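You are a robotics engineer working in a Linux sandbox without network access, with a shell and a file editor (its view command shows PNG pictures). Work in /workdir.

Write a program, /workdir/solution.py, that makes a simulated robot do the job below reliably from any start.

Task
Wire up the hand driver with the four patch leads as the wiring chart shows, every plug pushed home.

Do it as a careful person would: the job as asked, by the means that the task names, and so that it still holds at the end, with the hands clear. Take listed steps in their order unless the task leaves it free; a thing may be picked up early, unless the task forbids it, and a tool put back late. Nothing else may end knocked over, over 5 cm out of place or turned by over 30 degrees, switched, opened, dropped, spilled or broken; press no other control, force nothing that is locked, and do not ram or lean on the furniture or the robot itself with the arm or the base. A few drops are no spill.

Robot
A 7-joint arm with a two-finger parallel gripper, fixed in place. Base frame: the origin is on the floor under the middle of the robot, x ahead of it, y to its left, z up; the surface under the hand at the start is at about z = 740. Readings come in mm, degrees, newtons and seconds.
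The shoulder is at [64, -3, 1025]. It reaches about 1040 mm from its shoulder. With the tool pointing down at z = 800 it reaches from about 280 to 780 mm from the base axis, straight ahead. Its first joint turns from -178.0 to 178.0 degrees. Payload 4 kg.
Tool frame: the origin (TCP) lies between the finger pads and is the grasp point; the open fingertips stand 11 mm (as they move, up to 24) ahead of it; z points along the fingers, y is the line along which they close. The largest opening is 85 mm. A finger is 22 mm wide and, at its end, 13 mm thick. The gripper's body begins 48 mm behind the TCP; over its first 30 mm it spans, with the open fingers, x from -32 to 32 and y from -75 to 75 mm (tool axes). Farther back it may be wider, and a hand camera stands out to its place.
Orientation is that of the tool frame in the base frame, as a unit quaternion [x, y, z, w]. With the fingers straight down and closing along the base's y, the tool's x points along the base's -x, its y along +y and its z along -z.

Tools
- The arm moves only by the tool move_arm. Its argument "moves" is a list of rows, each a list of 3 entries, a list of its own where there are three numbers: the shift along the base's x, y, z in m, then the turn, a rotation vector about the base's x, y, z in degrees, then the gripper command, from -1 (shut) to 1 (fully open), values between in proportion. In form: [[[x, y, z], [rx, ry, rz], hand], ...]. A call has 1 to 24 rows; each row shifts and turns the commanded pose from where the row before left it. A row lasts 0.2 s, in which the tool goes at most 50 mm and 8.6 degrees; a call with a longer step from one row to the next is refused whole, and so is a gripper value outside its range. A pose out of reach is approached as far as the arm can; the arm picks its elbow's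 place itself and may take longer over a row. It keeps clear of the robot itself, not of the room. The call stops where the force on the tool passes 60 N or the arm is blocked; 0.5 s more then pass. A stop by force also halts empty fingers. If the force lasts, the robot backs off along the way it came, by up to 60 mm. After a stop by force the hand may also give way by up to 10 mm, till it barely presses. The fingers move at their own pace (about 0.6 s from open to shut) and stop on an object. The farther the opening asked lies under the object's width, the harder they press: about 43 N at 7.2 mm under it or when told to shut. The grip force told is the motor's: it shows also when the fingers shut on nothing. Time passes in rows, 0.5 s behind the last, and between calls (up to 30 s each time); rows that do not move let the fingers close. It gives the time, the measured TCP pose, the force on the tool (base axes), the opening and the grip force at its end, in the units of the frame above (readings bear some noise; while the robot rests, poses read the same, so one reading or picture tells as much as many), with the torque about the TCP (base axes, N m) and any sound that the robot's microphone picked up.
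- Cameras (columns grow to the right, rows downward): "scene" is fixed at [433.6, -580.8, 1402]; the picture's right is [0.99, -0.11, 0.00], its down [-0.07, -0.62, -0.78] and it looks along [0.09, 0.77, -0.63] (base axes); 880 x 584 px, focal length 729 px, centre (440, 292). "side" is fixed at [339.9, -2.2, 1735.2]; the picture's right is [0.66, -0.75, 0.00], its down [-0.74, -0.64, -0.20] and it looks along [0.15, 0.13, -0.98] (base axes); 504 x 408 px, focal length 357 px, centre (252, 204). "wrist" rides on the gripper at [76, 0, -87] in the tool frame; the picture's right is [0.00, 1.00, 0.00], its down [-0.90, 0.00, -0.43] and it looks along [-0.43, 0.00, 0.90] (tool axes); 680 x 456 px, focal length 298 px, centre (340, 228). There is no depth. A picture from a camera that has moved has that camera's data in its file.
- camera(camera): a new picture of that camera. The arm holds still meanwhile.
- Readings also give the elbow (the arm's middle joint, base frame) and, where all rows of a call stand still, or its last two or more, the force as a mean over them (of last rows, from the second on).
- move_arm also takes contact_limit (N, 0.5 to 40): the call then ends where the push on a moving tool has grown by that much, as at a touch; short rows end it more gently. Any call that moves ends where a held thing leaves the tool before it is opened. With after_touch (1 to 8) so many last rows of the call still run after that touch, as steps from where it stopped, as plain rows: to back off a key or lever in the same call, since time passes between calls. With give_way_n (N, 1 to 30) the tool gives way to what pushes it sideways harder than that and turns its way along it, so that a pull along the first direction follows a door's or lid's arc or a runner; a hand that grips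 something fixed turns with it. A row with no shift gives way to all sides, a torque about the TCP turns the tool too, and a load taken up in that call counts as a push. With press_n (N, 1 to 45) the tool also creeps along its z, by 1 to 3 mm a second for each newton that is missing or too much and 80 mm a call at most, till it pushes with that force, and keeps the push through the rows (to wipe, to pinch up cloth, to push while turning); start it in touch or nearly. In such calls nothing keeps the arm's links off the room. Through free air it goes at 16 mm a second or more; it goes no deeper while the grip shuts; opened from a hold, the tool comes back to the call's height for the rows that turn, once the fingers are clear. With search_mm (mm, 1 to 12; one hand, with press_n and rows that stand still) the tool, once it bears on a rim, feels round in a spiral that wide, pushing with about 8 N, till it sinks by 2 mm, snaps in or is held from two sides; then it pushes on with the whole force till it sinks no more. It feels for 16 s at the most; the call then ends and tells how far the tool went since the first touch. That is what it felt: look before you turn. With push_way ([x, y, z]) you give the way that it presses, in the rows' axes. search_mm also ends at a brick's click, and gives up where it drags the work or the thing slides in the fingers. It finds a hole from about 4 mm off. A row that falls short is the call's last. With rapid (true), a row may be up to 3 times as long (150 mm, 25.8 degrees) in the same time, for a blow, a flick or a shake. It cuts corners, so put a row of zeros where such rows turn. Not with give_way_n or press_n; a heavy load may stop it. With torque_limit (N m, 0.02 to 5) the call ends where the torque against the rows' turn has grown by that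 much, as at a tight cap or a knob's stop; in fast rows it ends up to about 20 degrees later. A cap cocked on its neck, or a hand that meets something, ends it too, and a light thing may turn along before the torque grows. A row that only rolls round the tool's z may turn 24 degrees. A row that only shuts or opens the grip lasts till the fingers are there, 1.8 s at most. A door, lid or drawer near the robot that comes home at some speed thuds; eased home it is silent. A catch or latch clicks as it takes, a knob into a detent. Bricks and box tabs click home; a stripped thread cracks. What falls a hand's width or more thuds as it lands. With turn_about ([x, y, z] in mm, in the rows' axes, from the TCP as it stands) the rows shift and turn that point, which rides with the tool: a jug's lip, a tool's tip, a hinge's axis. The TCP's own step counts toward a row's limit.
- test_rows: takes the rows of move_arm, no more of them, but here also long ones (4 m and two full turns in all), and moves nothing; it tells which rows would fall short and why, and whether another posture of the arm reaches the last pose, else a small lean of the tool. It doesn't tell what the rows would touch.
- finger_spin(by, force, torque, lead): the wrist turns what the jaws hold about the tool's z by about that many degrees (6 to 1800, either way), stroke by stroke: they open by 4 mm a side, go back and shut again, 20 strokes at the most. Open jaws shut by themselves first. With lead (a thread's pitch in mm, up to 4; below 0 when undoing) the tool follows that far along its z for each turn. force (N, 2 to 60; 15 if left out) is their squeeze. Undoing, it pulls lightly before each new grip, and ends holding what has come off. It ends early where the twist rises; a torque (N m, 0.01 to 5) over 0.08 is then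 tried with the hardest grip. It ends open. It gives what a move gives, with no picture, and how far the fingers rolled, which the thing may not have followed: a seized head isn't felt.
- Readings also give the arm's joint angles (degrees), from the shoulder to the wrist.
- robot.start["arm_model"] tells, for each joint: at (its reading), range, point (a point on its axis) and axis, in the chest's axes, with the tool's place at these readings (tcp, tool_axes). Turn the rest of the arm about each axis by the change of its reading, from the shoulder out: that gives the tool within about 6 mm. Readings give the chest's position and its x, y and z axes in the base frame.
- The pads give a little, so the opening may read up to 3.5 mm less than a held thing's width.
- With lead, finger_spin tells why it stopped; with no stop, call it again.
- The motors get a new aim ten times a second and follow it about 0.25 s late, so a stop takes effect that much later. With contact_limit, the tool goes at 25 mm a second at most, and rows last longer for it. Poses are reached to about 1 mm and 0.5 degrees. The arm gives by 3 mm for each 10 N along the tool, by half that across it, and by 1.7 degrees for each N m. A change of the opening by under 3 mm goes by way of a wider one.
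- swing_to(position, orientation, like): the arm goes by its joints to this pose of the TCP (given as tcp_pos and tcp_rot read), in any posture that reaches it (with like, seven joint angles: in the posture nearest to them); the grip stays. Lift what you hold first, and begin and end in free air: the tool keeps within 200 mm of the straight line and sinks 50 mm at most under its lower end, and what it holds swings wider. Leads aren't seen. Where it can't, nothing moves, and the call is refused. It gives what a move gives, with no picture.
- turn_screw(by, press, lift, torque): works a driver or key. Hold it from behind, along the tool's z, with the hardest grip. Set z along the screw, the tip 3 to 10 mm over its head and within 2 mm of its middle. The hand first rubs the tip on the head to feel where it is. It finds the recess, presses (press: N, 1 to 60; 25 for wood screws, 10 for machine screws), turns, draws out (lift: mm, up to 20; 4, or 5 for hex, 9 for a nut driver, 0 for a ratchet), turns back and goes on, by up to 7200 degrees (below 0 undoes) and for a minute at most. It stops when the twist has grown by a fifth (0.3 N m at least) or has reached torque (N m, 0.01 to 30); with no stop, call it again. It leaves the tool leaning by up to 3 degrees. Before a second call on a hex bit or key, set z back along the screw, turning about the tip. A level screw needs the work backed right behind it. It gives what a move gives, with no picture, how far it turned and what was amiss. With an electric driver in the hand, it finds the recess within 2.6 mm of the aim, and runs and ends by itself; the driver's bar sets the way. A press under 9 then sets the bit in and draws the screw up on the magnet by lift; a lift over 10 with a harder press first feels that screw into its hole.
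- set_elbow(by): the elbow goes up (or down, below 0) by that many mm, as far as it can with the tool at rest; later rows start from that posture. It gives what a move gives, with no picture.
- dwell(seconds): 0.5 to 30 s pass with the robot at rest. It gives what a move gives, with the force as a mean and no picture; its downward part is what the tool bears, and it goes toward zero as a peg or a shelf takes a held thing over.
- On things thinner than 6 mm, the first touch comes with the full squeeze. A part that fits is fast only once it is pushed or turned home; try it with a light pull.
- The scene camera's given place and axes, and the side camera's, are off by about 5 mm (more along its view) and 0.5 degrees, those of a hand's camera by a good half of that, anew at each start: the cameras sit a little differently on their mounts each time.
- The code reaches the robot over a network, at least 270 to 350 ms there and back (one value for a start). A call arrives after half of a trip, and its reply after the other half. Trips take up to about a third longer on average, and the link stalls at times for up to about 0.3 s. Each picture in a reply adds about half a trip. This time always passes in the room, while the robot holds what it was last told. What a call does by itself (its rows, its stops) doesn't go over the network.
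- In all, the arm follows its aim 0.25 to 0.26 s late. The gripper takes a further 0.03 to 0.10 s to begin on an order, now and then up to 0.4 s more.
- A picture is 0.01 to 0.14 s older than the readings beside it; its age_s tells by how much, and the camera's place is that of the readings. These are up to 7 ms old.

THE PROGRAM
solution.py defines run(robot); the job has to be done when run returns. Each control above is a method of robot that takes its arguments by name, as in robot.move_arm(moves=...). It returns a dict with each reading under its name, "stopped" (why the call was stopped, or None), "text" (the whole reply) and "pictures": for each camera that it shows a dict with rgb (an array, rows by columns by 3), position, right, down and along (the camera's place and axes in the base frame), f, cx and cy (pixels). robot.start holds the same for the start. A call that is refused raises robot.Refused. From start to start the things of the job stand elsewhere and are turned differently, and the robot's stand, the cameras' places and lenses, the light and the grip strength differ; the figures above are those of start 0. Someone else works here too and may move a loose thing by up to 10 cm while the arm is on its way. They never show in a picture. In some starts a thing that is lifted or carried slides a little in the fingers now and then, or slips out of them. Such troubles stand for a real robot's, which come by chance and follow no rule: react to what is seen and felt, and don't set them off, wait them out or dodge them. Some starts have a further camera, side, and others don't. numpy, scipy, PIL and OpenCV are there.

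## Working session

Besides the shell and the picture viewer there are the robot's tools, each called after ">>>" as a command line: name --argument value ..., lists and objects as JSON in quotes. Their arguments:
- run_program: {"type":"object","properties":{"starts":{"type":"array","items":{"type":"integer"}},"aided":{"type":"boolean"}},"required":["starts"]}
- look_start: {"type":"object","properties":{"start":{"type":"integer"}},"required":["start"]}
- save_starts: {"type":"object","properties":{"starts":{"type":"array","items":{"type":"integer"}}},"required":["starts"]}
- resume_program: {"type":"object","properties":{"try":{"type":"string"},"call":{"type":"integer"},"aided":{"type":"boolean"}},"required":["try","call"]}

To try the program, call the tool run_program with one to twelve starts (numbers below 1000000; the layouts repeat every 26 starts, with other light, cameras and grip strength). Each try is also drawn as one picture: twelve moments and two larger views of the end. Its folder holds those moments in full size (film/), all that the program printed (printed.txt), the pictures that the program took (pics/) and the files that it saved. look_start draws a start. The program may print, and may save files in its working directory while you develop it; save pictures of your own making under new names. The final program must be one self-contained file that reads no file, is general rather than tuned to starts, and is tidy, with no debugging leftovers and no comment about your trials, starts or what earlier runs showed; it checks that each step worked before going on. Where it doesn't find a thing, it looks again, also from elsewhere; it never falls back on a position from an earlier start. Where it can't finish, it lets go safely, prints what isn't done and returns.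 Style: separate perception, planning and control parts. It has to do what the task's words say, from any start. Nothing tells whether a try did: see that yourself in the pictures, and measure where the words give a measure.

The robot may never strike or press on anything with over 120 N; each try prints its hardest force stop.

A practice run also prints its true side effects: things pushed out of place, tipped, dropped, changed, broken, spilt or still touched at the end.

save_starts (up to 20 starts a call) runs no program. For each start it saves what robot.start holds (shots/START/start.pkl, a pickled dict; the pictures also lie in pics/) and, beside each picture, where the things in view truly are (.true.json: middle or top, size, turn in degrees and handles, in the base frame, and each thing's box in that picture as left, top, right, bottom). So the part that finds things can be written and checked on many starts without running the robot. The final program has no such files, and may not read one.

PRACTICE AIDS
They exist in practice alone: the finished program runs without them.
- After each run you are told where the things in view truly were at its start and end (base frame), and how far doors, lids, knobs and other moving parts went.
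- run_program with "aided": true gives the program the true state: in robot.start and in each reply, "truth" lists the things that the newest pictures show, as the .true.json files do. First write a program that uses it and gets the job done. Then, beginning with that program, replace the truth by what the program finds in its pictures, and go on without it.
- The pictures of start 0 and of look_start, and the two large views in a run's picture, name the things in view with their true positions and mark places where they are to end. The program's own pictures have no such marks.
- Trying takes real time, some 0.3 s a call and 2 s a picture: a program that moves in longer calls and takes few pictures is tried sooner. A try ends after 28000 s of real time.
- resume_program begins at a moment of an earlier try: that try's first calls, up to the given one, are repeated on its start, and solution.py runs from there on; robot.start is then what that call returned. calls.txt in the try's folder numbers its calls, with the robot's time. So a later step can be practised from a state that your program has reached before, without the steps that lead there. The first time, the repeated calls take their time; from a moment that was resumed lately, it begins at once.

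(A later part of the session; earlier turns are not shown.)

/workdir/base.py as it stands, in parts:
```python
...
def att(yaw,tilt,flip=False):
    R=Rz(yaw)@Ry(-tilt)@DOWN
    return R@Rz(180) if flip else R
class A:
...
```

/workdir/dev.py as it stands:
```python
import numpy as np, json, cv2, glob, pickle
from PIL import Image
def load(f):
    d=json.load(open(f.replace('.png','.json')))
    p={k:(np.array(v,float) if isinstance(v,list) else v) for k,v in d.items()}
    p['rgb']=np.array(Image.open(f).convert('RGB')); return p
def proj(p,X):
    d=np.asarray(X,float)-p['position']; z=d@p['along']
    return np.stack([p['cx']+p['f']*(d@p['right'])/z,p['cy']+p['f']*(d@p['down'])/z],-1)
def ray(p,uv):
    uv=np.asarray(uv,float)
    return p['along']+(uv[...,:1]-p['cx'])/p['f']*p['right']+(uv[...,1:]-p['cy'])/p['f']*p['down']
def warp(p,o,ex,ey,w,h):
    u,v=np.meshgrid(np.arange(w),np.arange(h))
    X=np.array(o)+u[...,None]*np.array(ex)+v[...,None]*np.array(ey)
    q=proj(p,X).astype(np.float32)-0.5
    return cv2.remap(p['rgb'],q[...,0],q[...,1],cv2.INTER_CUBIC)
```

>>> run_program --starts '[0,1,3,14,23,10]'

```text
start 0: the program ran to its end; ended at 28 s after 18 calls; force stops 0; side effects: none; picture: runs/004_start0/film.png
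truly, at the start (base frame, mm): red patch lead middle [520.0, 277.0, 744.0]; red plug middle [609.0, 366.0, 748.0], turned -68.0 degrees; red plug middle [643.0, 273.0, 748.0], turned -69.0 degrees; yellow patch lead middle [493.0, 167.0, 744.0]; yellow plug middle [613.0, 221.0, 748.0], turned -89.0 degrees; yellow plug middle [621.0, 122.0, 748.0], turned -88.0 degrees; black patch lead middle [436.0, 149.0, 745.0]; black plug middle [562.0, 163.0, 748.0], turned -105.0 degrees; black plug middle [533.0, 68.0, 748.0], turned -107.0 degrees; blue patch lead middle [450.0, -113.0, 743.0]; blue plug middle [564.0, -60.0, 748.0], turned -89.0 degrees; blue plug middle [567.0, -160.0, 748.0], turned -89.0 degrees
truly, at the end (base frame, mm): red patch lead middle [520.0, 277.0, 744.0]; red plug middle [609.0, 366.0, 748.0], turned -68.0 degrees; red plug middle [643.0, 273.0, 748.0], turned -69.0 degrees; yellow patch lead middle [493.0, 167.0, 744.0]; yellow plug middle [613.0, 221.0, 748.0], turned -89.0 degrees; yellow plug middle [621.0, 122.0, 748.0], turned -88.0 degrees; black patch lead middle [436.0, 149.0, 745.0]; black plug middle [562.0, 163.0, 748.0], turned -105.0 degrees; black plug middle [533.0, 68.0, 748.0], turned -107.0 degrees; blue patch lead middle [450.0, -113.0, 743.0]; blue plug middle [564.0, -60.0, 748.0], turned -89.0 degrees; blue plug middle [567.0, -160.0, 748.0], turned -89.0 degrees; wiring chart middle [885.0, 102.0, 913.0], turned -87.0 degrees
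go [ 520.  130. 1020.] err [-0.2  1.7  0.4] rot [-0.01 -0.13  0.11] None [-0.4, 0.4, -0.6] [0.0, 0.01, -0.01] 85.1 0.1 [24.5, 17.8, 9.2, 90.9, -0.1, 62.0, 164.0]
teal [696.27532503 -92.61415598 795.        ]
go [ 631.3 -192.6  860. ] err [-1.4  0.1 -1. ] rot [-0.14 -0.04  0.09] None [-0.6, 0.0, 0.8] [-0.01, 0.01, 0.01] 85.1 0.2 [-45.7, 42.9, -35.3, 96.1, 32.2, 25.9, 176.5]
go [631.3 -92.6 840. ] err [-0.3 -0.2  0. ] rot [-0.16  0.27 -0.07] None [-0.8, -0.4, 0.6] [-0.02, 0.01, 0.03] 85.1 0.0 [6.8, 37.0, 13.2, 107.7, 32.0, 10.5, 121.7]
go [651.3   7.4 880. ] err [ 0.7 -0.5 -0.8] rot [-0.04 -0.03 -0.03] None [-1.4, 0.1, -0.3] [0.03, -0.01, -0.01] 85.1 0.1 [-32.2, 57.8, -65.3, 78.2, 53.0, 66.3, 175.7]
go [621.3  77.4 840. ] err [0.5 0.4 0.3] rot [-0.07 -0.12 -0.15] None [0.0, -0.3, -0.1] [0.0, 0.01, 0.01] 85.1 0.0 [-20.5, 47.3, -48.0, 119.6, 120.5, 41.3, 63.8]
go [651.3 157.4 880. ] err [ 1.3  0.8 -1.3] rot [-0.09 -0.12 -0.12] None [-0.7, -0.6, 0.2] [0.04, 0.02, -0.01] 85.1 0.1 [-6.1, 56.7, -56.1, 70.7, 56.0, 73.2, 99.3]
go [631.3 257.4 840. ] err [ 1.  -0.8 -0.1] rot [-0.28 -0.14 -0.19] None [-0.1, -0.4, -0.3] [-0.01, 0.0, 0.0] 85.1 0.1 [-9.7, 56.1, -58.6, 98.5, 87.1, 41.2, 115.0]
go [631.3 287.4 860. ] err [ 0.8  1.5 -0.2] rot [ 0.23 -0.08  0.04] None [1.0, 0.8, -1.5] [-0.02, 0.01, 0.01] 85.1 0.1 [4.2, 57.3, -57.1, 79.6, 69.6, 62.8, 105.4]
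go [520. 130. 950.] err [ 0.9 -0.3 -0.3] rot [ 0.   -0.11 -0.11] None [-0.2, 0.4, 0.2] [-0.04, 0.0, 0.0] 0.0 33.9 [-21.7, 47.5, -72.1, 86.6, 45.5, 79.3, 126.5]

start 1: the program ran to its end; ended at 26 s after 18 calls; force stops 0; side effects: none; picture: runs/004_start1/film.png
truly, at the start (base frame, mm): red patch lead middle [376.0, 505.0, 743.0]; red plug middle [498.0, 482.0, 748.0], turned -124.0 degrees; red plug middle [441.0, 399.0, 748.0], turned -124.0 degrees; yellow patch lead middle [363.0, 291.0, 743.0]; yellow plug middle [489.0, 335.0, 748.0], turned -93.0 degrees; yellow plug middle [484.0, 235.0, 748.0], turned -93.0 degrees; black patch lead middle [339.0, 180.0, 743.0]; black plug middle [466.0, 179.0, 748.0], turned -114.0 degrees; black plug middle [426.0, 87.0, 748.0], turned -114.0 degrees; blue patch lead middle [375.0, -112.0, 743.0]; blue plug middle [445.0, -7.0, 748.0], turned -57.0 degrees; blue plug middle [499.0, -91.0, 748.0], turned -57.0 degrees
truly, at the end (base frame, mm): red patch lead middle [376.0, 505.0, 743.0]; red plug middle [498.0, 482.0, 748.0], turned -124.0 degrees; red plug middle [441.0, 399.0, 748.0], turned -124.0 degrees; yellow patch lead middle [363.0, 291.0, 743.0]; yellow plug middle [489.0, 335.0, 748.0], turned -93.0 degrees; yellow plug middle [484.0, 235.0, 748.0], turned -93.0 degrees; black patch lead middle [339.0, 180.0, 743.0]; black plug middle [466.0, 179.0, 748.0], turned -114.0 degrees; black plug middle [426.0, 87.0, 748.0], turned -114.0 degrees; blue patch lead middle [375.0, -112.0, 743.0]; blue plug middle [445.0, -7.0, 748.0], turned -57.0 degrees; blue plug middle [499.0, -91.0, 748.0], turned -57.0 degrees; wiring chart middle [781.0, 194.0, 913.0], turned -88.0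 degrees
go [ 520.  130. 1020.] err [-0.9 -0.9 -0.5] rot [-0.11 -0.13 -0.01] None [0.5, 0.6, 0.2] [0.0, -0.02, -0.02] 85.4 0.0 [22.5, 17.6, 6.9, 91.2, 0.6, 61.7, 163.6]
teal [608.20844463  -6.26241649 795.        ]
go [ 543.2 -106.3  860. ] err [-1.5  0.7 -1.1] rot [-0.25 -0.04  0.06] None [0.9, 0.8, 0.9] [-0.01, 0.01, 0.01] 85.4 0.1 [-35.0, 29.5, -24.2, 118.4, 25.5, 11.1, 171.9]
go [543.2  -6.3 840. ] err [ 0.6  1.  -0.6] rot [-0.07  0.28  0.09] None [0.5, 0.2, 0.7] [-0.05, 0.0, -0.03] 85.4 0.0 [34.7, 33.1, 31.9, 123.4, 29.6, 4.5, 110.2]
go [563.2  93.7 880. ] err [-2.1  0.4 -0.6] rot [ 0.12 -0.23  0.11] None [0.2, 0.3, 0.6] [0.01, 0.0, 0.0] 85.4 0.2 [-17.2, 37.9, -40.3, 97.2, 29.7, 45.9, 175.6]
go [533.2 163.7 840. ] err [ 0.3 -0.1 -0.7] rot [-0.11  0.13 -0.04] None [0.0, -1.0, 0.0] [-0.04, -0.02, 0.02] 85.4 0.0 [63.9, 40.4, 47.0, 131.6, 22.7, -19.4, 122.2]
go [563.2 243.7 880. ] err [-0.1 -0.8  0.2] rot [-0.11 -0.24 -0.22] None [-0.1, 0.3, 0.3] [0.02, -0.04, 0.02] 85.4 0.0 [37.4, 39.0, 12.1, 83.6, 0.9, 52.8, 121.3]
go [543.2 343.7 840. ] err [-1.   0.7 -0.7] rot [ 0.05 -0.07 -0.11] None [0.0, 0.6, -0.4] [0.02, 0.03, 0.04] 85.4 0.1 [43.1, 37.1, 6.0, 106.4, 24.7, 8.2, 142.2]
go [543.2 373.7 860. ] err [-1.5 -0.3 -0.8] rot [-0.13 -0.19  0.09] None [0.3, -0.6, 0.2] [0.02, 0.03, -0.02] 85.4 0.0 [50.7, 41.6, 10.3, 85.7, 10.6, 39.1, 128.6]
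go [520. 130. 950.] err [-1.2 -0.3 -0.4] rot [-0.11  0.34 -0.23] None [-1.1, 0.1, 1.0] [0.0, -0.04, 0.04] 0.0 22.8 [16.3, 27.3, 1.0, 89.0, -0.5, 63.4, 165.0]

start 3: the program ran to its end; ended at 27 s after 18 calls; force stops 0; side effects: none; picture: runs/004_start3/film.png
truly, at the start (base frame, mm): red patch lead middle [268.0, 210.0, 744.0]; red plug middle [349.0, 307.0, 748.0], turned -64.0 degrees; red plug middle [392.0, 209.0, 748.0], turned -64.0 degrees; yellow patch lead middle [382.0, 220.0, 744.0]; yellow plug middle [507.0, 261.0, 748.0], turned -96.0 degrees; yellow plug middle [506.0, 161.0, 748.0], turned -95.0 degrees; black patch lead middle [359.0, 194.0, 743.0]; black plug middle [485.0, 207.0, 748.0], turned -110.0 degrees; black plug middle [454.0, 111.0, 748.0], turned -107.0 degrees; blue patch lead middle [354.0, -116.0, 743.0]; blue plug middle [458.0, -45.0, 748.0], turned -79.0 degrees; blue plug middle [477.0, -144.0, 748.0], turned -79.0 degrees; wiring chart middle [784.0, 150.0, 913.0], turned -90.0 degrees
truly, at the end (base frame, mm): red patch lead middle [268.0, 210.0, 744.0]; red plug middle [349.0, 307.0, 748.0], turned -64.0 degrees; red plug middle [392.0, 209.0, 748.0], turned -64.0 degrees; yellow patch lead middle [382.0, 220.0, 744.0]; yellow plug middle [507.0, 261.0, 748.0], turned -96.0 degrees; yellow plug middle [506.0, 161.0, 748.0], turned -95.0 degrees; black patch lead middle [359.0, 194.0, 743.0]; black plug middle [485.0, 207.0, 748.0], turned -110.0 degrees; black plug middle [454.0, 111.0, 748.0], turned -107.0 degrees; blue patch lead middle [354.0, -116.0, 743.0]; blue plug middle [458.0, -45.0, 748.0], turned -79.0 degrees; blue plug middle [477.0, -144.0, 748.0], turned -79.0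 degrees; wiring chart middle [784.0, 150.0, 913.0], turned -90.0 degrees
go [ 520.  130. 1020.] err [ 0.  -2.3  1.5] rot [ 0.23 -0.24  0.02] None [-0.9, -0.3, 0.6] [0.03, -0.03, 0.0] 85.3 0.2 [-14.9, 24.6, -47.6, 89.2, 24.9, 66.7, 142.7]
teal [611.65146599 -50.23427282 795.        ]
go [ 546.7 -150.2  860. ] err [0.5 2.9 3. ] rot [ 0.14  0.07 -0.09] None [-0.4, 0.6, 0.1] [-0.04, 0.0, 0.04] 85.3 0.1 [-50.9, 34.9, -40.4, 114.4, 46.8, 18.3, 158.4]
go [546.7 -50.2 840. ] err [-0.6  2.7 -2.3] rot [-0.03  0.01  0.11] None [0.3, 0.3, -0.2] [0.01, 0.0, -0.04] 85.3 0.2 [25.6, 32.4, 28.5, 123.8, 42.9, 2.3, 103.1]
go [566.7  49.8 880. ] err [0.  0.5 0.3] rot [-0.01 -0.14 -0.03] None [0.1, 0.0, 0.7] [-0.01, 0.01, 0.0] 85.3 0.1 [-27.3, 41.1, -48.9, 96.9, 36.0, 48.8, 175.9]
go [536.7 119.8 840. ] err [ 0.1  1.  -0.2] rot [0.   0.13 0.  ] None [0.1, 0.7, 0.5] [-0.03, -0.03, 0.04] 85.3 0.0 [55.9, 38.8, 45.5, 134.5, 24.2, -24.4, 127.7]
go [566.7 199.8 880. ] err [-1.1 -0.7 -0.3] rot [ 0.08  0.08 -0.08] None [0.2, -0.2, -0.4] [0.0, -0.01, -0.03] 85.3 0.1 [29.8, 36.7, 6.1, 87.7, 6.1, 50.1, 121.3]
go [546.7 299.8 840. ] err [-1.7  0.4 -0.5] rot [-0.03  0.14  0.02] None [-0.1, -0.9, -0.1] [0.01, 0.0, 0.02] 85.3 0.1 [37.1, 35.1, 4.1, 111.3, 31.7, 4.5, 139.7]
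go [546.7 329.8 860. ] err [0.4 0.3 0.8] rot [0.   0.15 0.  ] None [0.1, -0.1, 0.0] [0.02, 0.0, 0.0] 85.3 0.1 [43.8, 38.6, 4.9, 91.4, 16.9, 35.8, 127.1]
go [520. 130. 950.] err [-2.4 -2.  -0.9] rot [-0.11  0.11  0.11] None [-0.1, 0.2, 0.0] [-0.01, -0.02, 0.05] 0.0 19.2 [12.5, 27.5, -4.3, 89.0, 2.1, 63.4, 162.5]

start 14: the program ran to its end; ended at 30 s after 18 calls; force stops 0; side effects: none; picture: runs/004_start14/film.png
truly, at the start (base frame, mm): red patch lead middle [414.0, 285.0, 743.0]; red plug middle [528.0, 335.0, 748.0], turned -90.0 degrees; red plug middle [529.0, 235.0, 748.0], turned -90.0 degrees; yellow patch lead middle [346.0, 100.0, 744.0]; yellow plug middle [453.0, 179.0, 748.0], turned -76.0 degrees; yellow plug middle [479.0, 83.0, 748.0], turned -76.0 degrees; black patch lead middle [388.0, 67.0, 743.0]; black plug middle [499.0, 128.0, 748.0], turned -84.0 degrees; black plug middle [509.0, 29.0, 748.0], turned -84.0 degrees; blue patch lead middle [289.0, -33.0, 743.0]; blue plug middle [413.0, -6.0, 748.0], turned -101.0 degrees; blue plug middle [394.0, -104.0, 748.0], turned -101.0 degrees; wiring chart middle [785.0, 162.0, 913.0], turned -88.0 degrees
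truly, at the end (base frame, mm): red patch lead middle [414.0, 285.0, 743.0]; red plug middle [528.0, 335.0, 748.0], turned -90.0 degrees; red plug middle [529.0, 235.0, 748.0], turned -90.0 degrees; yellow patch lead middle [346.0, 100.0, 744.0]; yellow plug middle [453.0, 179.0, 748.0], turned -76.0 degrees; yellow plug middle [479.0, 83.0, 748.0], turned -76.0 degrees; black patch lead middle [388.0, 67.0, 743.0]; black plug middle [499.0, 128.0, 748.0], turned -84.0 degrees; black plug middle [509.0, 29.0, 748.0], turned -84.0 degrees; blue patch lead middle [289.0, -33.0, 743.0]; blue plug middle [413.0, -6.0, 748.0], turned -101.0 degrees; blue plug middle [394.0, -104.0, 748.0], turned -101.0 degrees; wiring chart middle [785.0, 162.0, 913.0], turned -88.0 degrees
go [ 520.  130. 1020.] err [-1.   1.3  2.2] rot [ 0.25 -0.02 -0.21] None [0.2, -0.6, 0.1] [-0.02, -0.01, -0.01] 85.1 0.0 [58.2, 24.3, 59.0, 92.1, -21.9, 65.8, -175.7]
teal [612.89403357 -69.8140098  795.        ]
go [ 547.9 -169.8  860. ] err [2.7 0.2 0. ] rot [ 0.   -0.04  0.  ] None [0.5, -0.7, -0.2] [0.01, -0.01, -0.02] 85.1 0.1 [1.0, 33.2, 37.5, 114.1, -68.0, 33.4, -94.8]
go [547.9 -69.8 840. ] err [ 1.1 -0.4 -1.5] rot [-0.04  0.39  0.08] None [0.0, -0.8, 0.3] [-0.01, -0.04, 0.0] 85.1 0.0 [26.5, 33.8, 35.1, 124.1, -88.6, 3.9, -123.2]
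go [567.9  30.2 880. ] err [ 0.3  1.  -0.6] rot [0.17 0.02 0.13] None [-0.1, 0.0, 0.3] [-0.03, 0.01, 0.02] 85.1 0.2 [28.0, 36.1, 42.6, 99.3, -39.2, 50.8, -118.2]
go [537.9 100.2 840. ] err [ 0.1  0.3 -0.4] rot [ 0.29 -0.23 -0.14] None [0.2, 0.1, -1.4] [0.01, -0.01, 0.02] 85.1 0.1 [69.5, 62.5, 82.2, 135.9, -119.6, 53.0, -94.8]
go [567.9 180.2 880. ] err [-0.7 -0.7 -0.4] rot [ 0.05 -0.04 -0.11] None [0.4, -0.3, -0.2] [-0.02, -0.03, -0.02] 85.1 0.0 [10.6, 38.3, -22.1, 88.4, -152.3, -53.2, -73.9]
go [547.9 280.2 840. ] err [ 0.5 -0.3 -0.4] rot [0.1  0.06 0.04] None [0.1, 0.3, -0.8] [0.0, 0.02, 0.01] 85.1 0.0 [26.5, 34.9, -7.2, 112.5, -110.6, -8.0, -73.7]
go [547.9 310.2 860. ] err [ 0.2 -0.6 -0.7] rot [ 0.02  0.15 -0.11] None [-0.2, 0.4, 0.1] [-0.01, 0.02, 0.02] 85.1 0.0 [25.1, 39.8, -22.2, 93.6, -136.2, -40.9, -72.4]
go [520. 130. 950.] err [-0.9  0.5  3.6] rot [-0.23  0.11 -0.23] None [0.2, -0.4, 0.7] [0.05, -0.01, 0.01] 0.0 15.8 [-8.2, 32.7, -38.6, 87.3, -158.7, -67.4, -33.9]

start 23: the program ran to its end; ended at 28 s after 18 calls; force stops 0; side effects: none; picture: runs/004_start23/film.png
truly, at the start (base frame, mm): red patch lead middle [413.0, 518.0, 743.0]; red plug middle [530.0, 560.0, 748.0], turned -94.0 degrees; red plug middle [523.0, 460.0, 748.0], turned -94.0 degrees; yellow patch lead middle [349.0, 286.0, 743.0]; yellow plug middle [454.0, 369.0, 748.0], turned -74.0 degrees; yellow plug middle [482.0, 273.0, 748.0], turned -74.0 degrees; black patch lead middle [397.0, 167.0, 743.0]; black plug middle [512.0, 219.0, 748.0], turned -89.0 degrees; black plug middle [514.0, 119.0, 748.0], turned -89.0 degrees; blue patch lead middle [360.0, 13.0, 743.0]; blue plug middle [477.0, 60.0, 748.0], turned -92.0 degrees; blue plug middle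 [475.0, -40.0, 748.0], turned -92.0 degrees
truly, at the end (base frame, mm): red patch lead middle [413.0, 518.0, 743.0]; red plug middle [530.0, 560.0, 748.0], turned -94.0 degrees; red plug middle [523.0, 460.0, 748.0], turned -94.0 degrees; yellow patch lead middle [349.0, 286.0, 743.0]; yellow plug middle [454.0, 369.0, 748.0], turned -74.0 degrees; yellow plug middle [482.0, 273.0, 748.0], turned -74.0 degrees; black patch lead middle [397.0, 167.0, 743.0]; black plug middle [512.0, 219.0, 748.0], turned -89.0 degrees; black plug middle [514.0, 119.0, 748.0], turned -89.0 degrees; blue patch lead middle [360.0, 13.0, 743.0]; blue plug middle [477.0, 60.0, 748.0], turned -92.0 degrees; blue plug middle [475.0, -40.0, 748.0], turned -92.0 degrees; wiring chart middle [778.0, 257.0, 913.0], turned -90.0 degrees
go [ 520.  130. 1020.] err [ 1.4  0.7 -2. ] rot [-0.01 -0.13  0.11] None [0.2, -0.1, 0.5] [0.0, 0.02, -0.02] 85.3 0.0 [-117.5, -49.4, -82.5, 89.2, -54.4, 87.8, -148.5]
teal [614.84400001  50.04434618 795.        ]
go [549.8 -50.  860. ] err [ 1.6 -2.7 -1.4] rot [-0.22 -0.04 -0.05] None [-0.3, -0.1, -0.2] [-0.01, 0.0, -0.01] 85.3 0.0 [-143.0, -53.6, -99.8, 117.9, -87.1, 61.1, -96.5]
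go [549.8  50.  840. ] err [ 0.9  2.  -0.1] rot [0.24 0.05 0.05] None [-0.5, -0.2, 0.1] [0.02, -0.01, -0.01] 85.3 0.1 [-114.9, -67.3, -93.0, 116.7, -82.8, 49.2, -155.4]
go [569.8 150.  880. ] err [-0.8 -1.2  0.6] rot [-0.01 -0.14 -0.03] None [0.4, 0.1, 0.2] [0.0, 0.0, 0.02] 85.3 0.2 [-127.9, -55.3, -103.2, 93.0, -64.3, 73.2, -114.8]
go [539.8 220.  840. ] err [ 1.2  0.1 -0.8] rot [-0.11 -0.27 -0.04] None [0.2, 0.1, -0.3] [0.06, 0.01, -0.01] 85.3 0.0 [-98.4, -64.4, -101.2, 121.8, -107.9, 39.0, -123.7]
go [569.8 300.  880. ] err [0.4 1.7 0.5] rot [-0.09  0.23 -0.35] None [0.4, -0.7, -0.5] [0.01, -0.01, 0.0] 85.3 0.1 [-143.4, -43.3, -173.1, 74.4, -175.2, -57.6, -63.9]
go [549.8 400.  840. ] err [-0.2  1.3  1.5] rot [ 0.23 -0.03  0.06] None [-0.3, 0.5, 0.6] [-0.01, -0.01, 0.0] 85.3 0.0 [-136.1, -40.8, -175.8, 97.2, -157.0, -14.3, -37.3]
go [549.8 430.  860. ] err [0.2 1.4 1.5] rot [-0.04  0.04  0.23] None [0.4, 0.4, 0.6] [-0.01, 0.01, 0.02] 85.3 0.1 [-130.2, -47.0, -172.5, 73.7, -167.9, -46.0, -53.0]
go [520. 130. 950.] err [ 11.  116.8 -33.3] rot [1.95 9.4  0.11] None [-0.2, 0.1, 0.1] [0.03, -0.02, 0.0] 0.0 18.2 [-148.3, -32.0, -175.3, 88.6, -175.3, -52.3, -30.7]

start 10: the program ran to its end; ended at 28 s after 18 calls; force stops 0; side effects: none; picture: runs/004_start10/film.png
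truly, at the start (base frame, mm): red patch lead middle [277.0, 320.0, 744.0]; red plug middle [401.0, 321.0, 748.0], turned -113.0 degrees; red plug middle [362.0, 229.0, 748.0], turned -113.0 degrees; yellow patch lead middle [345.0, 220.0, 743.0]; yellow plug middle [472.0, 264.0, 748.0], turned -93.0 degrees; yellow plug middle [467.0, 164.0, 748.0], turned -93.0 degrees; black patch lead middle [354.0, 18.0, 744.0]; black plug middle [426.0, 113.0, 748.0], turned -54.0 degrees; black plug middle [485.0, 32.0, 748.0], turned -54.0 degrees; blue patch lead middle [300.0, 14.0, 743.0]; blue plug middle [416.0, 64.0, 748.0], turned -90.0 degrees; blue plug middle [416.0, -36.0, 748.0], turned -90.0 degrees
truly, at the end (base frame, mm): red patch lead middle [277.0, 320.0, 744.0]; red plug middle [401.0, 321.0, 748.0], turned -113.0 degrees; red plug middle [362.0, 229.0, 748.0], turned -113.0 degrees; yellow patch lead middle [345.0, 220.0, 743.0]; yellow plug middle [472.0, 264.0, 748.0], turned -93.0 degrees; yellow plug middle [467.0, 164.0, 748.0], turned -93.0 degrees; black patch lead middle [354.0, 18.0, 744.0]; black plug middle [426.0, 113.0, 748.0], turned -54.0 degrees; black plug middle [485.0, 32.0, 748.0], turned -54.0 degrees; blue patch lead middle [300.0, 14.0, 743.0]; blue plug middle [416.0, 64.0, 748.0], turned -90.0 degrees; blue plug middle [416.0, -36.0, 748.0], turned -90.0 degrees; wiring chart middle [782.0, 155.0, 913.0], turned -89.0 degrees
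go [ 520.  130. 1020.] err [ 0.7 -0.5  0.3] rot [-0.01 -0.02  0.11] None [0.8, 0.6, 0.2] [-0.01, 0.0, 0.02] 85.4 0.0 [57.1, 24.3, 57.9, 92.1, -21.8, 65.5, -175.9]
teal [626.32644009 -97.98436547 795.        ]
go [ 561.3 -198.   860. ] err [-0.6 -0.8  0.9] rot [ 0.05  0.07 -0.22] None [-0.3, 0.1, 0.9] [-0.02, 0.05, 0.0] 85.4 0.0 [-2.9, 35.1, 37.1, 109.9, -66.2, 36.2, -94.8]
go [561.3 -98.  840. ] err [-1.3  1.4  1. ] rot [ 0.06  0.1  -0.11] None [-0.7, -1.1, -0.3] [-0.02, -0.01, -0.02] 85.4 0.1 [25.7, 35.7, 40.5, 121.8, -82.9, 9.4, -126.0]
go [581.3   2.  880. ] err [-0.7 -0.2 -1. ] rot [ 0.19  0.03 -0.12] None [-0.6, 0.9, -0.1] [-0.01, 0.0, 0.04] 85.4 0.1 [24.4, 37.9, 43.6, 96.7, -40.7, 53.1, -114.0]
go [551.3  72.  840. ] err [-0.2  0.4 -0.2] rot [-0.07 -0.12 -0.15] None [0.0, -0.1, -1.5] [0.02, 0.01, -0.01] 85.4 0.1 [47.2, 39.2, 47.0, 134.8, -145.5, 30.1, -54.4]
go [581.3 152.  880. ] err [-0.4 -0.6 -0.6] rot [-0.06 -0.01 -0.12] None [-1.5, 0.1, 0.7] [0.01, 0.0, -0.04] 85.4 0.0 [9.9, 37.7, -17.3, 88.3, -156.1, -51.5, -67.5]
go [561.3 252.  840. ] err [-0.4  0.3  0.6] rot [ 0.04 -0.18 -0.  ] None [0.5, -0.2, 0.4] [-0.01, -0.02, -0.01] 85.4 0.1 [21.9, 34.6, -7.6, 112.7, -120.8, -6.0, -59.6]
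go [561.3 282.  860. ] err [-0.1  0.2  0.5] rot [ 0.   -0.08  0.  ] None [1.0, -0.9, -0.1] [0.01, 0.02, 0.01] 85.4 0.0 [23.9, 38.5, -18.1, 94.6, -141.1, -38.2, -65.7]
go [520. 130. 950.] err [-0.6 -0.1 -0.6] rot [ 0.    0.   -0.11] None [1.2, -0.2, -0.8] [-0.03, -0.03, -0.04] 0.0 25.1 [-4.4, 31.5, -32.0, 87.7, -162.3, -65.9, -30.8]
```

```bash
cd /workdir; cat > kin.py <<'E'
import numpy as np,pickle
from scipy.spatial.transform import Rotation as Rot
from scipy.optimize import least_squares
from base import att
def model(s):
    d=pickle.load(open(f'shots/{s}/start.pkl','rb')); return d['arm_model'],np.array(d['chest position'])
def fk(m,q,chest):
    R=np.eye(3);t=np.zeros(3);pts=[]
    for p,a,q0,qi in zip(m['point'],m['axis'],m['at'],q):
        p=np.array(p);a=np.array(a)/np.linalg.norm(a)
        pts.append(R@p+t+chest)
        Ri=Rot.from_rotvec(a*np.radians(qi-q0)).as_matrix()
        t=t+R@(p-Ri@p);R=R@Ri
    return R@np.array(m['tcp'])+t+chest,R@np.array(m['tool_axes']).T,pts
def ik(m,chest,p,R,q0,j3):
    def f(q):
        P,Q,_=fk(m,q,chest)
        return np.r_[P-p,300*Rot.from_matrix(Q@R.T).as_rotvec(),q[2]-j3]
    r=least_squares(f,q0); return r.x,np.abs(r.fun).max()
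if __name__=='__main__':
    for s in range(26):
        d=pickle.load(open(f'shots/{s}/start.pkl','rb')); print(s,d['joint angles'],d['elbow'])
    m,c=model(0)
    for j3 in(-35,-55):
      for p,yaw,tilt in [((350,-150,767),35,15),((350,-150,767),-35,15),((620,-190,767),35,15),((620,-190,767),-35,15),((340,310,767),30,15),((340,310,767),-30,15),((530,560,767),30,15),((530,560,767),-30,15),((690,400,793),0,15),((560,-100,793),0,15),((560,100,793),0,15),((450,130,1050),0,10),((540,100,850),0,35)]:
        q,e=ik(m,c,np.array(p,float),att(yaw,tilt),[-10,40,j3,100,-140,-60,-30],j3)
        print(p,yaw,tilt,q.round(0),round(e,2),fk(m,q,c)[2][3].round())
E
python3 kin.py
```

```text
0 [56.6, 17.5, -1.8, 90.5, 0.6, 72.0, 121.6] [135.2, 99.1, 1425.6]
1 [47.2, 23.4, 0.6, 81.8, -0.3, 74.8, 133.4] [178.8, 117.8, 1409.9]
2 [-25.8, 15.6, -58.6, 83.1, 13.3, 88.6, 147.8] [154.3, -54.4, 1430.2]
3 [-12.5, 22.5, -50.5, 77.8, 17.2, 87.4, 143.4] [210.8, -41.0, 1416.6]
4 [45.1, 14.8, -4.7, 82.7, 1.2, 82.5, 130.2] [136.0, 74.3, 1432.9]
5 [1.3, 13.9, -35.0, 99.0, 8.5, 69.7, 141.5] [155.5, -1.9, 1432.4]
6 [-13.8, 13.8, 30.8, 78.8, -7.0, 89.4, -136.0] [159.9, -27.2, 1433.8]
7 [25.5, 20.0, -14.4, 73.7, 4.9, 86.9, 140.7] [192.4, 54.7, 1422.1]
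8 [-44.4, 35.7, -89.0, 82.0, 35.9, 95.9, 139.9] [224.8, -175.2, 1368.6]
9 [-11.9, 20.0, -51.1, 80.2, 15.5, 86.9, 141.7] [196.7, -36.1, 1420.1]
10 [-1.1, 13.4, 31.1, 86.1, -6.9, 82.4, -147.6] [160.9, -6.5, 1432.1]
11 [-49.6, 32.0, -85.1, 86.5, 31.8, 90.3, 145.6] [192.1, -174.0, 1384.9]
12 [79.3, 6.9, -0.7, 91.5, 0.1, 81.6, 100.0] [75.0, 48.6, 1444.2]
13 [-41.1, 30.3, -80.5, 84.2, 29.9, 90.2, 142.3] [207.9, -146.1, 1391.3]
14 [12.3, 27.8, 39.4, 79.1, -17.6, 79.2, -152.9] [259.0, 38.9, 1397.1]
15 [5.2, 11.2, 35.3, 86.9, -6.5, 84.0, -149.7] [143.7, 1.3, 1435.4]
16 [11.7, 12.9, -24.3, 79.8, 5.3, 88.3, 144.5] [151.7, 14.6, 1436.6]
17 [-47.2, 43.4, -95.5, 88.1, 43.4, 95.1, 134.4] [245.3, -216.2, 1333.5]
18 [9.0, 14.7, -27.3, 78.8, 6.7, 88.1, 144.2] [163.6, 8.8, 1434.1]
19 [-26.2, 24.2, -64.3, 87.6, 22.0, 82.0, 140.8] [204.4, -80.1, 1409.3]
20 [68.6, 18.0, 2.8, 77.2, -0.9, 84.8, 114.0] [112.6, 121.0, 1424.2]
21 [135.4, -44.7, 88.8, 81.0, 45.2, 97.2, 140.1] [278.5, -199.1, 1328.9]
22 [40.6, 13.6, -5.4, 89.6, 1.3, 76.9, 133.8] [139.0, 61.5, 1432.3]
23 [-141.5, -43.0, -87.9, 86.3, -43.1, 94.2, -129.6] [282.0, 191.8, 1330.0]
24 [-45.2, 36.7, -90.0, 82.9, 37.0, 95.7, 139.4] [225.9, -182.0, 1366.8]
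25 [52.3, 12.9, -0.9, 84.6, 0.2, 82.5, 126.8] [120.3, 71.1, 1435.5]
(350, -150, 767) 35 15 [ -67.   40.  -35.  134. -317.   11.  212.] 0.0 [ 159. -249. 1349.]
(350, -150, 767) -35 15 [ -51.   38.  -35.  143.  -65.  -26. -124.] 0.0 [ 219. -205. 1356.]
(620, -190, 767) 35 15 [ -44.   57.  -35.   83. -155.  -40.   42.] 0.0 [ 306. -250. 1258.]
(620, -190, 767) -35 15 [ -37.   54.  -35.   91. -123.  -39.  -63.] 0.0 [ 328. -207. 1275.]
(340, 310, 767) 30 15 [  27.   42.  -35.  126.  -95.  -28. -102.] 0.0 [ 312.  121. 1339.]
(340, 310, 767) -30 15 [  35.   46.  -35.  113. -119.  -46. -143.] 0.0 [ 309.  168. 1319.]
(530, 560, 767) 30 15 [  40.   68.  -35.   53. -133.  -56.  -45.] 0.0 [ 363.  245. 1183.]
(530, 560, 767) -30 15 [  51.   80.  -35.   21. -130.  -84.  -95.] 0.0 [ 324.  319. 1101.]
(690, 400, 793) 0 15 [  26.   70.  -35.   43. -133.  -65.  -54.] 0.0 [ 417.  165. 1173.]
(560, -100, 793) 0 15 [ -37.   44.  -35.  108. -130.  -27.  -31.] 0.0 [ 289. -178. 1329.]
(560, 100, 793) 0 15 [ -10.   44.  -35.  108. -121.  -32.  -65.] 0.0 [ 345.  -56. 1329.]
(450, 130, 1050) 0 10 [  -8.   11.  -35.   97. -169.  -66.  -30.] 0.0 [ 132.  -17. 1439.]
(540, 100, 850) 0 35 [  -8.   34.  -35.  129.  -65.  -31. -126.] 0.0 [ 288.  -38. 1376.]
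(350, -150, 767) 35 15 [ -79.   50.  -55.  133. -106.  -25.    2.] 0.0 [ 112. -313. 1302.]
(350, -150, 767) -35 15 [ -63.   48.  -55.  142.  -74.  -42. -115.] 0.0 [ 193. -279. 1311.]
(620, -190, 767) 35 15 [ -53.   65.  -55.   83. -130.  -48.   25.] 0.0 [ 283. -307. 1208.]
(620, -190, 767) -35 15 [ -46.   63.  -55.   91. -105.  -53.  -72.] 0.0 [ 314. -271. 1223.]
(340, 310, 767) 30 15 [  15.   52.  -55.  125.  -90.  -45. -104.] 0.0 [ 378.   77. 1290.]
(340, 310, 767) -30 15 [  24.   55.  -55.  113. -107.  -62. -151.] 0.0 [ 377.  133. 1267.]
(530, 560, 767) 30 15 [  35.   74.  -55.   52. -113.  -65.  -51.] 0.0 [ 396.  223. 1146.]
(530, 560, 767) -30 15 [  50.   83.  -55.   20. -111.  -87.  -97.] 0.0 [ 336.  312. 1084.]
(690, 400, 793) 0 15 [  22.   74.  -55.   43. -114.  -72.  -59.] 0.0 [ 439.  141. 1142.]
(560, -100, 793) 0 15 [ -47.   53.  -55.  108. -110.  -40.  -46.] 0.0 [ 280. -250. 1282.]
(560, 100, 793) 0 15 [ -21.   53.  -55.  108. -105.  -46.  -75.] 0.0 [ 369. -125. 1282.]
(450, 130, 1050) 0 10 [ -23.   14.  -55.   97. -162.  -67.  -36.] 0.0 [ 148.  -46. 1434.]
(540, 100, 850) 0 35 [ -20.   42.  -55.  128.  -70.  -45. -117.] 0.0 [ 320. -104. 1339.]
```

View /workdir/runs/004_start23/film.png

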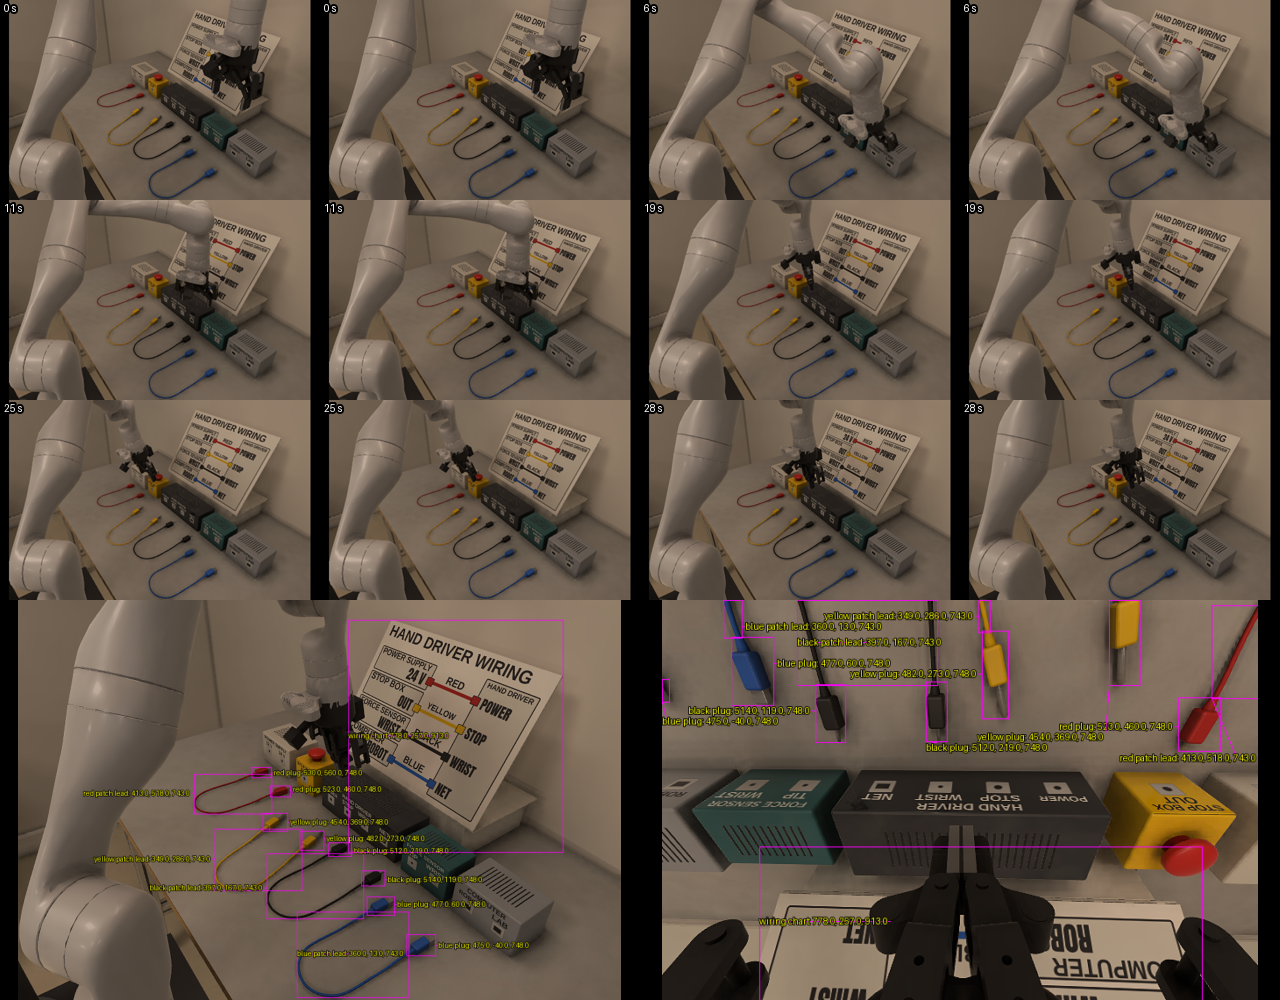

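```bash
cd /workdir; cat > t1.py <<'E'
from dev import *
from scipy import ndimage as ndi
from scipy.optimize import least_squares
from scipy.spatial.transform import Rotation as Rot
import sys
def sample(p,X,img):
    q=proj(p,X).astype(np.float32)-0.5
    return cv2.remap(img,q[...,0],q[...,1],cv2.INTER_LINEAR,borderValue=np.nan)
def holes(p,zs=774):
    g=p['rgb'].astype(np.float32).mean(2)
    gs=cv2.GaussianBlur(g,(0,0),0.7)
    cl=cv2.morphologyEx(gs,cv2.MORPH_CLOSE,np.ones((21,21)))
    lab,n=ndi.label(gs<0.62*cl)
    out=[]
    ax=np.arange(-12,12.01,0.25); U,V=np.meshgrid(ax,ax)
    for i,sl in enumerate(ndi.find_objects(lab)):
        m=lab[sl]==i+1
        if m.sum()<5 or max(m.shape)>60: continue
        v,u=np.nonzero(m); uv=np.array([u.mean()+sl[1].start+.5,v.mean()+sl[0].start+.5])
        r=ray(p,uv)
        if r[2]>-0.1 or r[0]<0.2: continue
        X=p['position']+r*(zs-p['position'][2])/r[2]
        ok=True
        for it in range(3):
            G=X+U[...,None]*np.array([0,1,0])+V[...,None]*np.array([0,0,1])
            s=sample(p,G,g)
            if np.isnan(s).any(): ok=False;break
            ring=(np.abs(U)<10)&(np.abs(V)<9)&((np.abs(U)>8.5)|(np.abs(V)>7))
            lev=np.median(s[ring]); core=np.median(s[np.hypot(U,V)<1.2])
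            if core>0.6*lev or s[ring].std()>0.12*lev: ok=False;break
            w=np.clip((0.85*lev-s)/(0.85*lev-core-0.1*(lev-core)),0,1)*((np.abs(U)<8.5)&(np.abs(V)<7))
            c=np.array([(w*U).sum(),(w*V).sum()])/w.sum()
            X=X+np.array([0,c[0],c[1]])
        if ok: out.append((proj(p,X),X,w.sum()/16,np.sqrt((w*U*U).sum()/w.sum()),np.sqrt((w*V*V).sum()/w.sum())))
    return out
if __name__=='__main__':
  for s in (0,1,3,14,23,10):
    O=pickle.load(open(f'runs/004_start{s}/out.pkl','rb'))
    P=[o['pic'] for o in O[1:8]]
    H=[holes(p) for p in P]
    allp=[(k,h) for k,hh in enumerate(H) for h in hh]
    x0=np.median([h[1][0] for k,h in allp])
    allp=[(k,h) for k,h in allp if abs(h[1][0]-x0)<8]
    allp.sort(key=lambda t:t[1][1][1])
    groups=[]
    for k,h in allp:
        if groups and h[1][1]-groups[-1][-1][1][1][1]<8: groups[-1].append((k,h))
        else: groups.append([(k,h)])
    groups=[g for g in groups if len(g)>1]
    def res(x):
        dR=Rot.from_rotvec(x[:3]).as_matrix(); out=[]
        for j,g in enumerate(groups):
            for k,h in g:
                p=P[k];A=np.array([p['right'],p['down'],p['along']])
                c=dR@(A@(x[8+3*j:11+3*j]-p['position'])-x[3:6])
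                n=c[:2]/c[2]
                out+=list(p['f']*(1+x[6])*n*(1+x[7]*(n@n))+[p['cx'],p['cy']]-h[0])
        return np.r_[out,x[3:6]/30,x[6:8]*W]
    x=np.r_[np.zeros(8),np.concatenate([g[0][1][1] for g in groups])]
    for W in (1e4,0):
      r=least_squares(res,x,loss='soft_l1',f_scale=0.5)
      print(s,'n',sum(map(len,groups)),'rms',r.fun[:-5].std().round(3),'rot',np.degrees(r.x[:3]).round(2),'t',r.x[3:6].round(2),r.x[6:8].round(4))
      S=r.x[8:].reshape(-1,3)
      print('  x',S[:,0].round(1),'\n  z',S[:,2].round(1),'\n  dy',np.diff(S[:,1]).round(1),S[0,1].round(1),[len(g) for g in groups])
    print('  area',[round(float(np.median([h[2] for k,h in g]))) for g in groups])
E
python3 t1.py
```

```text
0 n 31 rms 0.103 rot [ 0.01 -0.07  0.01] t [-1.09  1.07  0.23] [0. 0.]
  x [674.2 674.3 674.2 674.2 674.2 674.1 674.2 674.1 674.1 674. ] 
  z [775.  774.9 774.9 774.9 774.9 775.  774.9 775.1 775.2 775.1] 
  dy [ 59.9  75.   54.   78.   57.   55.9  57.  103.  156.8] -252.8 [2, 3, 3, 4, 3, 3, 3, 5, 3, 2]
0 n 31 rms 0.097 rot [ 0.05 -0.06  0.01] t [-1.02  0.92 -0.47] [ 0.0045 -0.0006]
  x [674.3 674.4 674.2 674.2 674.1 674.2 674.2 674.2 674.1 674.2] 
  z [774.8 774.8 774.9 774.9 774.9 774.9 774.8 774.9 775.1 775. ] 
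  dy [ 59.9  75.   54.   78.1  56.9  55.9  57.  103.  156.9] -252.8 [2, 3, 3, 4, 3, 3, 3, 5, 3, 2]
  area [102, 115, 15, 15, 115, 14, 42, 32, 41, 31]
1 n 34 rms 0.093 rot [-0.05  0.01 -0.04] t [1.68 0.92 3.67] [-0. -0.]
  x [573.7 573.8 573.9 574.  574.  574.1 574.1 574.2 574.2 574.  574.1] 
  z [775.3 775.2 775.2 775.2 775.2 775.1 775.1 775.1 775.2 775.3 775.3] 
  dy [ 59.9  74.9  54.   78.   57.   56.   57.1 103.1  96.8  60. ] -152.3 [2, 2, 3, 4, 3, 3, 5, 5, 3, 2, 2]
1 n 34 rms 0.093 rot [-0.05  0.01 -0.04] t [1.69 0.93 3.71] [-0.0002 -0.0002]
  x [573.7 573.8 573.9 574.  574.  574.1 574.1 574.2 574.2 574.  574.1] 
  z [775.3 775.2 775.2 775.2 775.2 775.1 775.1 775.1 775.2 775.3 775.3] 
  dy [ 59.9  74.9  54.   78.   57.   56.   57.1 103.1  96.8  60. ] -152.3 [2, 2, 3, 4, 3, 3, 5, 5, 3, 2, 2]
  area [123, 123, 16, 17, 123, 16, 45, 35, 45, 35, 35]
3 n 35 rms 0.134 rot [0.18 0.02 0.25] t [ 0.47 -3.36 -2.66] [-0.  0.]
  x [573.8 573.9 574.  573.9 573.8 573.9 574.  574.1 573.8 573.6 573.6] 
  z [775.6 775.5 775.3 775.5 775.5 775.5 775.4 775.3 775.6 775.7 775.8] 
  dy [ 60.   75.1  54.   78.1  56.9  56.   57.1 103.   96.5  59.6] -202.0 [2, 2, 3, 4, 4, 3, 5, 5, 3, 2, 2]
3 n 35 rms 0.126 rot [0.16 0.01 0.24] t [ 0.43 -3.26 -2.3 ] [-0.0033  0.0013]
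  x [573.7 573.8 574.  573.8 573.8 573.8 573.9 574.  573.8 573.5 573.4] 
  z [775.7 775.5 775.4 775.5 775.5 775.6 775.5 775.4 775.7 775.8 775.9] 
  dy [ 60.   75.1  53.9  78.   57.   56.   57.  103.   96.5  59.5] -202.1 [2, 2, 3, 4, 4, 3, 5, 5, 3, 2, 2]
  area [117, 118, 15, 15, 116, 14, 43, 32, 42, 32, 31]
14 n 37 rms 0.085 rot [ 0.01 -0.04  0.11] t [ 1.28 -1.62 -1.11] [ 0. -0.]
  x [575.1 575.1 575.2 575.2 575.2 575.1 575.2 575.2 575.1 575.2 575.3] 
  z [775.6 775.7 775.5 775.5 775.6 775.7 775.6 775.6 775.6 775.5 775.4] 
  dy [ 60.   74.9  54.   78.   56.9  56.   56.9 102.8  97.   60.1] -201.4 [3, 2, 4, 4, 3, 4, 5, 5, 3, 2, 2]
14 n 37 rms 0.079 rot [ 0.05 -0.04  0.11] t [ 1.28 -1.76 -1.44] [ 0.0026 -0.0008]
  x [575.2 575.1 575.2 575.3 575.3 575.1 575.2 575.2 575.1 575.3 575.5] 
  z [775.5 775.6 775.5 775.5 775.5 775.6 775.5 775.5 775.6 775.4 775.2] 
  dy [ 60.   74.9  54.   78.   56.8  56.   57.  102.8  97.   60.2] -201.4 [3, 2, 4, 4, 3, 4, 5, 5, 3, 2, 2]
  area [121, 120, 16, 16, 124, 15, 45, 34, 43, 34, 33]
23 n 30 rms 0.073 rot [-0.12  0.07 -0.26] t [-0.28  0.37 -2.66] [-0. -0.]
  x [575.4 575.4 575.3 575.3 575.2 575.3 575.3 575.3 575.5 575.6] 
  z [774.9 774.9 774.9 774.9 775.  774.9 774.8 774.7 774.5 774.4] 
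  dy [ 60.   74.9  54.   78.  113.   57.  103.   97.3  60.3] -101.4 [2, 2, 3, 4, 4, 4, 4, 3, 2, 2]
23 n 30 rms 0.073 rot [-0.12  0.07 -0.26] t [-0.29  0.38 -2.56] [-0.0006 -0.0001]
  x [575.4 575.4 575.3 575.3 575.2 575.2 575.3 575.3 575.5 575.5] 
  z [774.9 774.9 775.  774.9 775.  774.9 774.8 774.7 774.6 774.4] 
  dy [ 60.   74.9  54.   78.  113.   57.  103.   97.3  60.3] -101.4 [2, 2, 3, 4, 4, 4, 4, 3, 2, 2]
  area [107, 110, 14, 14, 107, 37, 30, 37, 29, 28]
10 n 32 rms 0.133 rot [-0.24  0.22 -0.1 ] t [ 1.91 -0.9   0.96] [0. 0.]
  x [574.1 574.1 574.  573.8 574.  574.  574.  574.  573.7 573.7] 
  z [775.  775.1 775.2 775.4 775.2 775.2 775.2 775.2 775.5 775.4] 
  dy [ 60.1  75.   54.   77.9  57.   56.1  57.  102.8  96.9] -200.8 [2, 3, 4, 3, 3, 4, 5, 4, 2, 2]
10 n 32 rms 0.127 rot [-0.21  0.21 -0.1 ] t [ 1.89 -1.05  0.31] [ 0.0044 -0.    ]
  x [574.2 574.1 574.  573.8 574.1 574.1 574.1 574.1 573.7 573.9] 
  z [774.9 775.  775.1 775.4 775.1 775.  775.1 775.1 775.4 775.2] 
  dy [ 60.1  75.   54.1  77.8  57.   56.   57.  102.8  97.1] -200.8 [2, 3, 4, 3, 3, 4, 5, 4, 2, 2]
  area [122, 122, 16, 17, 122, 16, 45, 34, 44, 34]
```

```bash
cd /workdir; cat > base.py <<'E'
import numpy as np, pickle, time, cv2
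from scipy.spatial.transform import Rotation as Rot
DOWN=np.diag([-1.,1.,-1.])
def Rz(a): return Rot.from_euler('z',a,degrees=True).as_matrix()
def Ry(a): return Rot.from_euler('y',a,degrees=True).as_matrix()
def att(yaw,tilt,flip=False):
    R=Rz(yaw)@Ry(-tilt)@DOWN
    return R@Rz(180) if flip else R
def G(gap): return gap/42.5-1
class A:
    def __init__(s,robot):
        s.r=robot; s.last=robot.start; s.g=1.0; s.out=[]
    @property
    def p(s): return np.array(s.last['tcp_pos'],float)
    @property
    def R(s): return Rot.from_quat(s.last['tcp_rot']).as_matrix()
    def rep(s,tag,p=None,R=None):
        l=s.last
        print(tag,s.p.round(1).tolist(),'' if p is None else 'err %s'%np.round(s.p-p,1),'' if R is None else 'rot %s'%np.round(Rot.from_matrix(R@s.R.T).as_rotvec(degrees=True),1),l['stopped'] or '','F',l['wrist_force'],'M',l['moment'],l['finger_gap'],l['grip_force'],np.round(l['joint angles']).astype(int).tolist(),[(k,v) for k,v in l.items() if k not in ('stopped','text','time_s','tcp_pos','tcp_rot','wrist_force','moment','finger_gap','grip_force','joint angles','elbow','chest position','chest axes','truth','pictures') and 'joints allow' not in k])
    def go(s,p=None,R=None,g=None,step=45,hold=0,**k):
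        if g is not None: s.g=g
        d=np.zeros(3) if p is None else np.array(p,float)-s.p
        w=np.zeros(3) if R is None else Rot.from_matrix(R@s.R.T).as_rotvec(degrees=True)
        n=max(1,int(np.ceil(max(np.linalg.norm(d)/step,np.linalg.norm(w)/8))))
        rows=[[(d/n/1000).tolist(),(w/n).tolist(),s.g]]*n+[[[0,0,0],[0,0,0],s.g]]*hold
        while rows:
            s.last=s.r.move_arm(moves=rows[:24],**k); rows=rows[24:]
            if s.last['stopped']: break
        s.rep('go',p,R)
        return s.last
    def swing(s,p,R,like):
        s.last=s.r.swing_to(position=list(map(float,p)),orientation=Rot.from_matrix(R).as_quat().tolist(),like=like); s.rep('swing',p,R)
    def pic(s,c='wrist'):
        r=s.r.camera(camera=c); 
        s.out.append(dict(pic=r['pictures'][c],last={k:v for k,v in s.last.items() if k not in('pictures','truth')},truth=r.get('truth')))
        return r['pictures'][c]
    def save(s): pickle.dump(s.out,open('out.pkl','wb'))
def ray(p,uv):
    uv=np.asarray(uv,float)
    return p['along']+(uv[...,:1]-p['cx'])/p['f']*p['right']+(uv[...,1:]-p['cy'])/p['f']*p['down']
E
cat base.py > solution.py; cat >> solution.py <<'E'
def run(robot):
    a=A(robot)
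    a.go([420,130,1120],att(0,0))
    try: a.swing([420,130,1120],att(0,0),[-20,20,-50,85,-160,-75,-30])
    except robot.Refused as e: print('refused',e)
    a.go([450,-20,800],att(0,0),g=G(16),hold=2)
    a.go([450,-20,775]); a.go([450,-20,755],contact_limit=3,step=3); a.pic()
    a.go([450,-20,800],att(0,15)); a.go([450,-20,775]); a.go([450,-20,755],contact_limit=3,step=3)
    a.go([450,-20,775],g=G(34),hold=2); a.go([450,-20,755],contact_limit=3,step=3)
    a.go([450,-20,800])
    for d in ([1,0,0],[0,1,0],[0,-1,0],[0,0,.5],[0,0,-.5],[-.5,0,0],[0,0,0],[0,0.3,0]): a.go(a.p+d)
    R=att(1,15); c=np.array([562.5,-60,748.])
    tcp=lambda c,R: c-R[:,2]*18+[0,0,1.5]
    a.go(tcp(c,R)+[0,0,40],R); a.go(tcp(c,R)+[0,0,40],R); a.pic()
    a.go(tcp(c,R),R,contact_limit=5); a.pic()
    a.go(g=-1); a.pic()
    off=a.R.T@(c-a.p); print('off',off)
    a.go(a.p+[0,0,40]); a.pic()
    S=np.array([674.2,14.2,774.95]); R=att(0,15)
    for gap in (40,20,5):
        t=S-[28+gap,0,0]-R@off
        a.go(t,R); a.go(t,R); a.pic()
    for i in range(24):
        a.go(a.p+[1,0,0] if i else t+[1,0,0],hold=2)
        if a.last['wrist_force'][0]<-25: break
    a.pic(); a.pic('scene')
    a.go(g=G(34),hold=2); a.pic()
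    a.go(a.p+[-20,0,50]); a.pic(); a.pic('scene')
    a.save()
E
```

```text
(no output)
```

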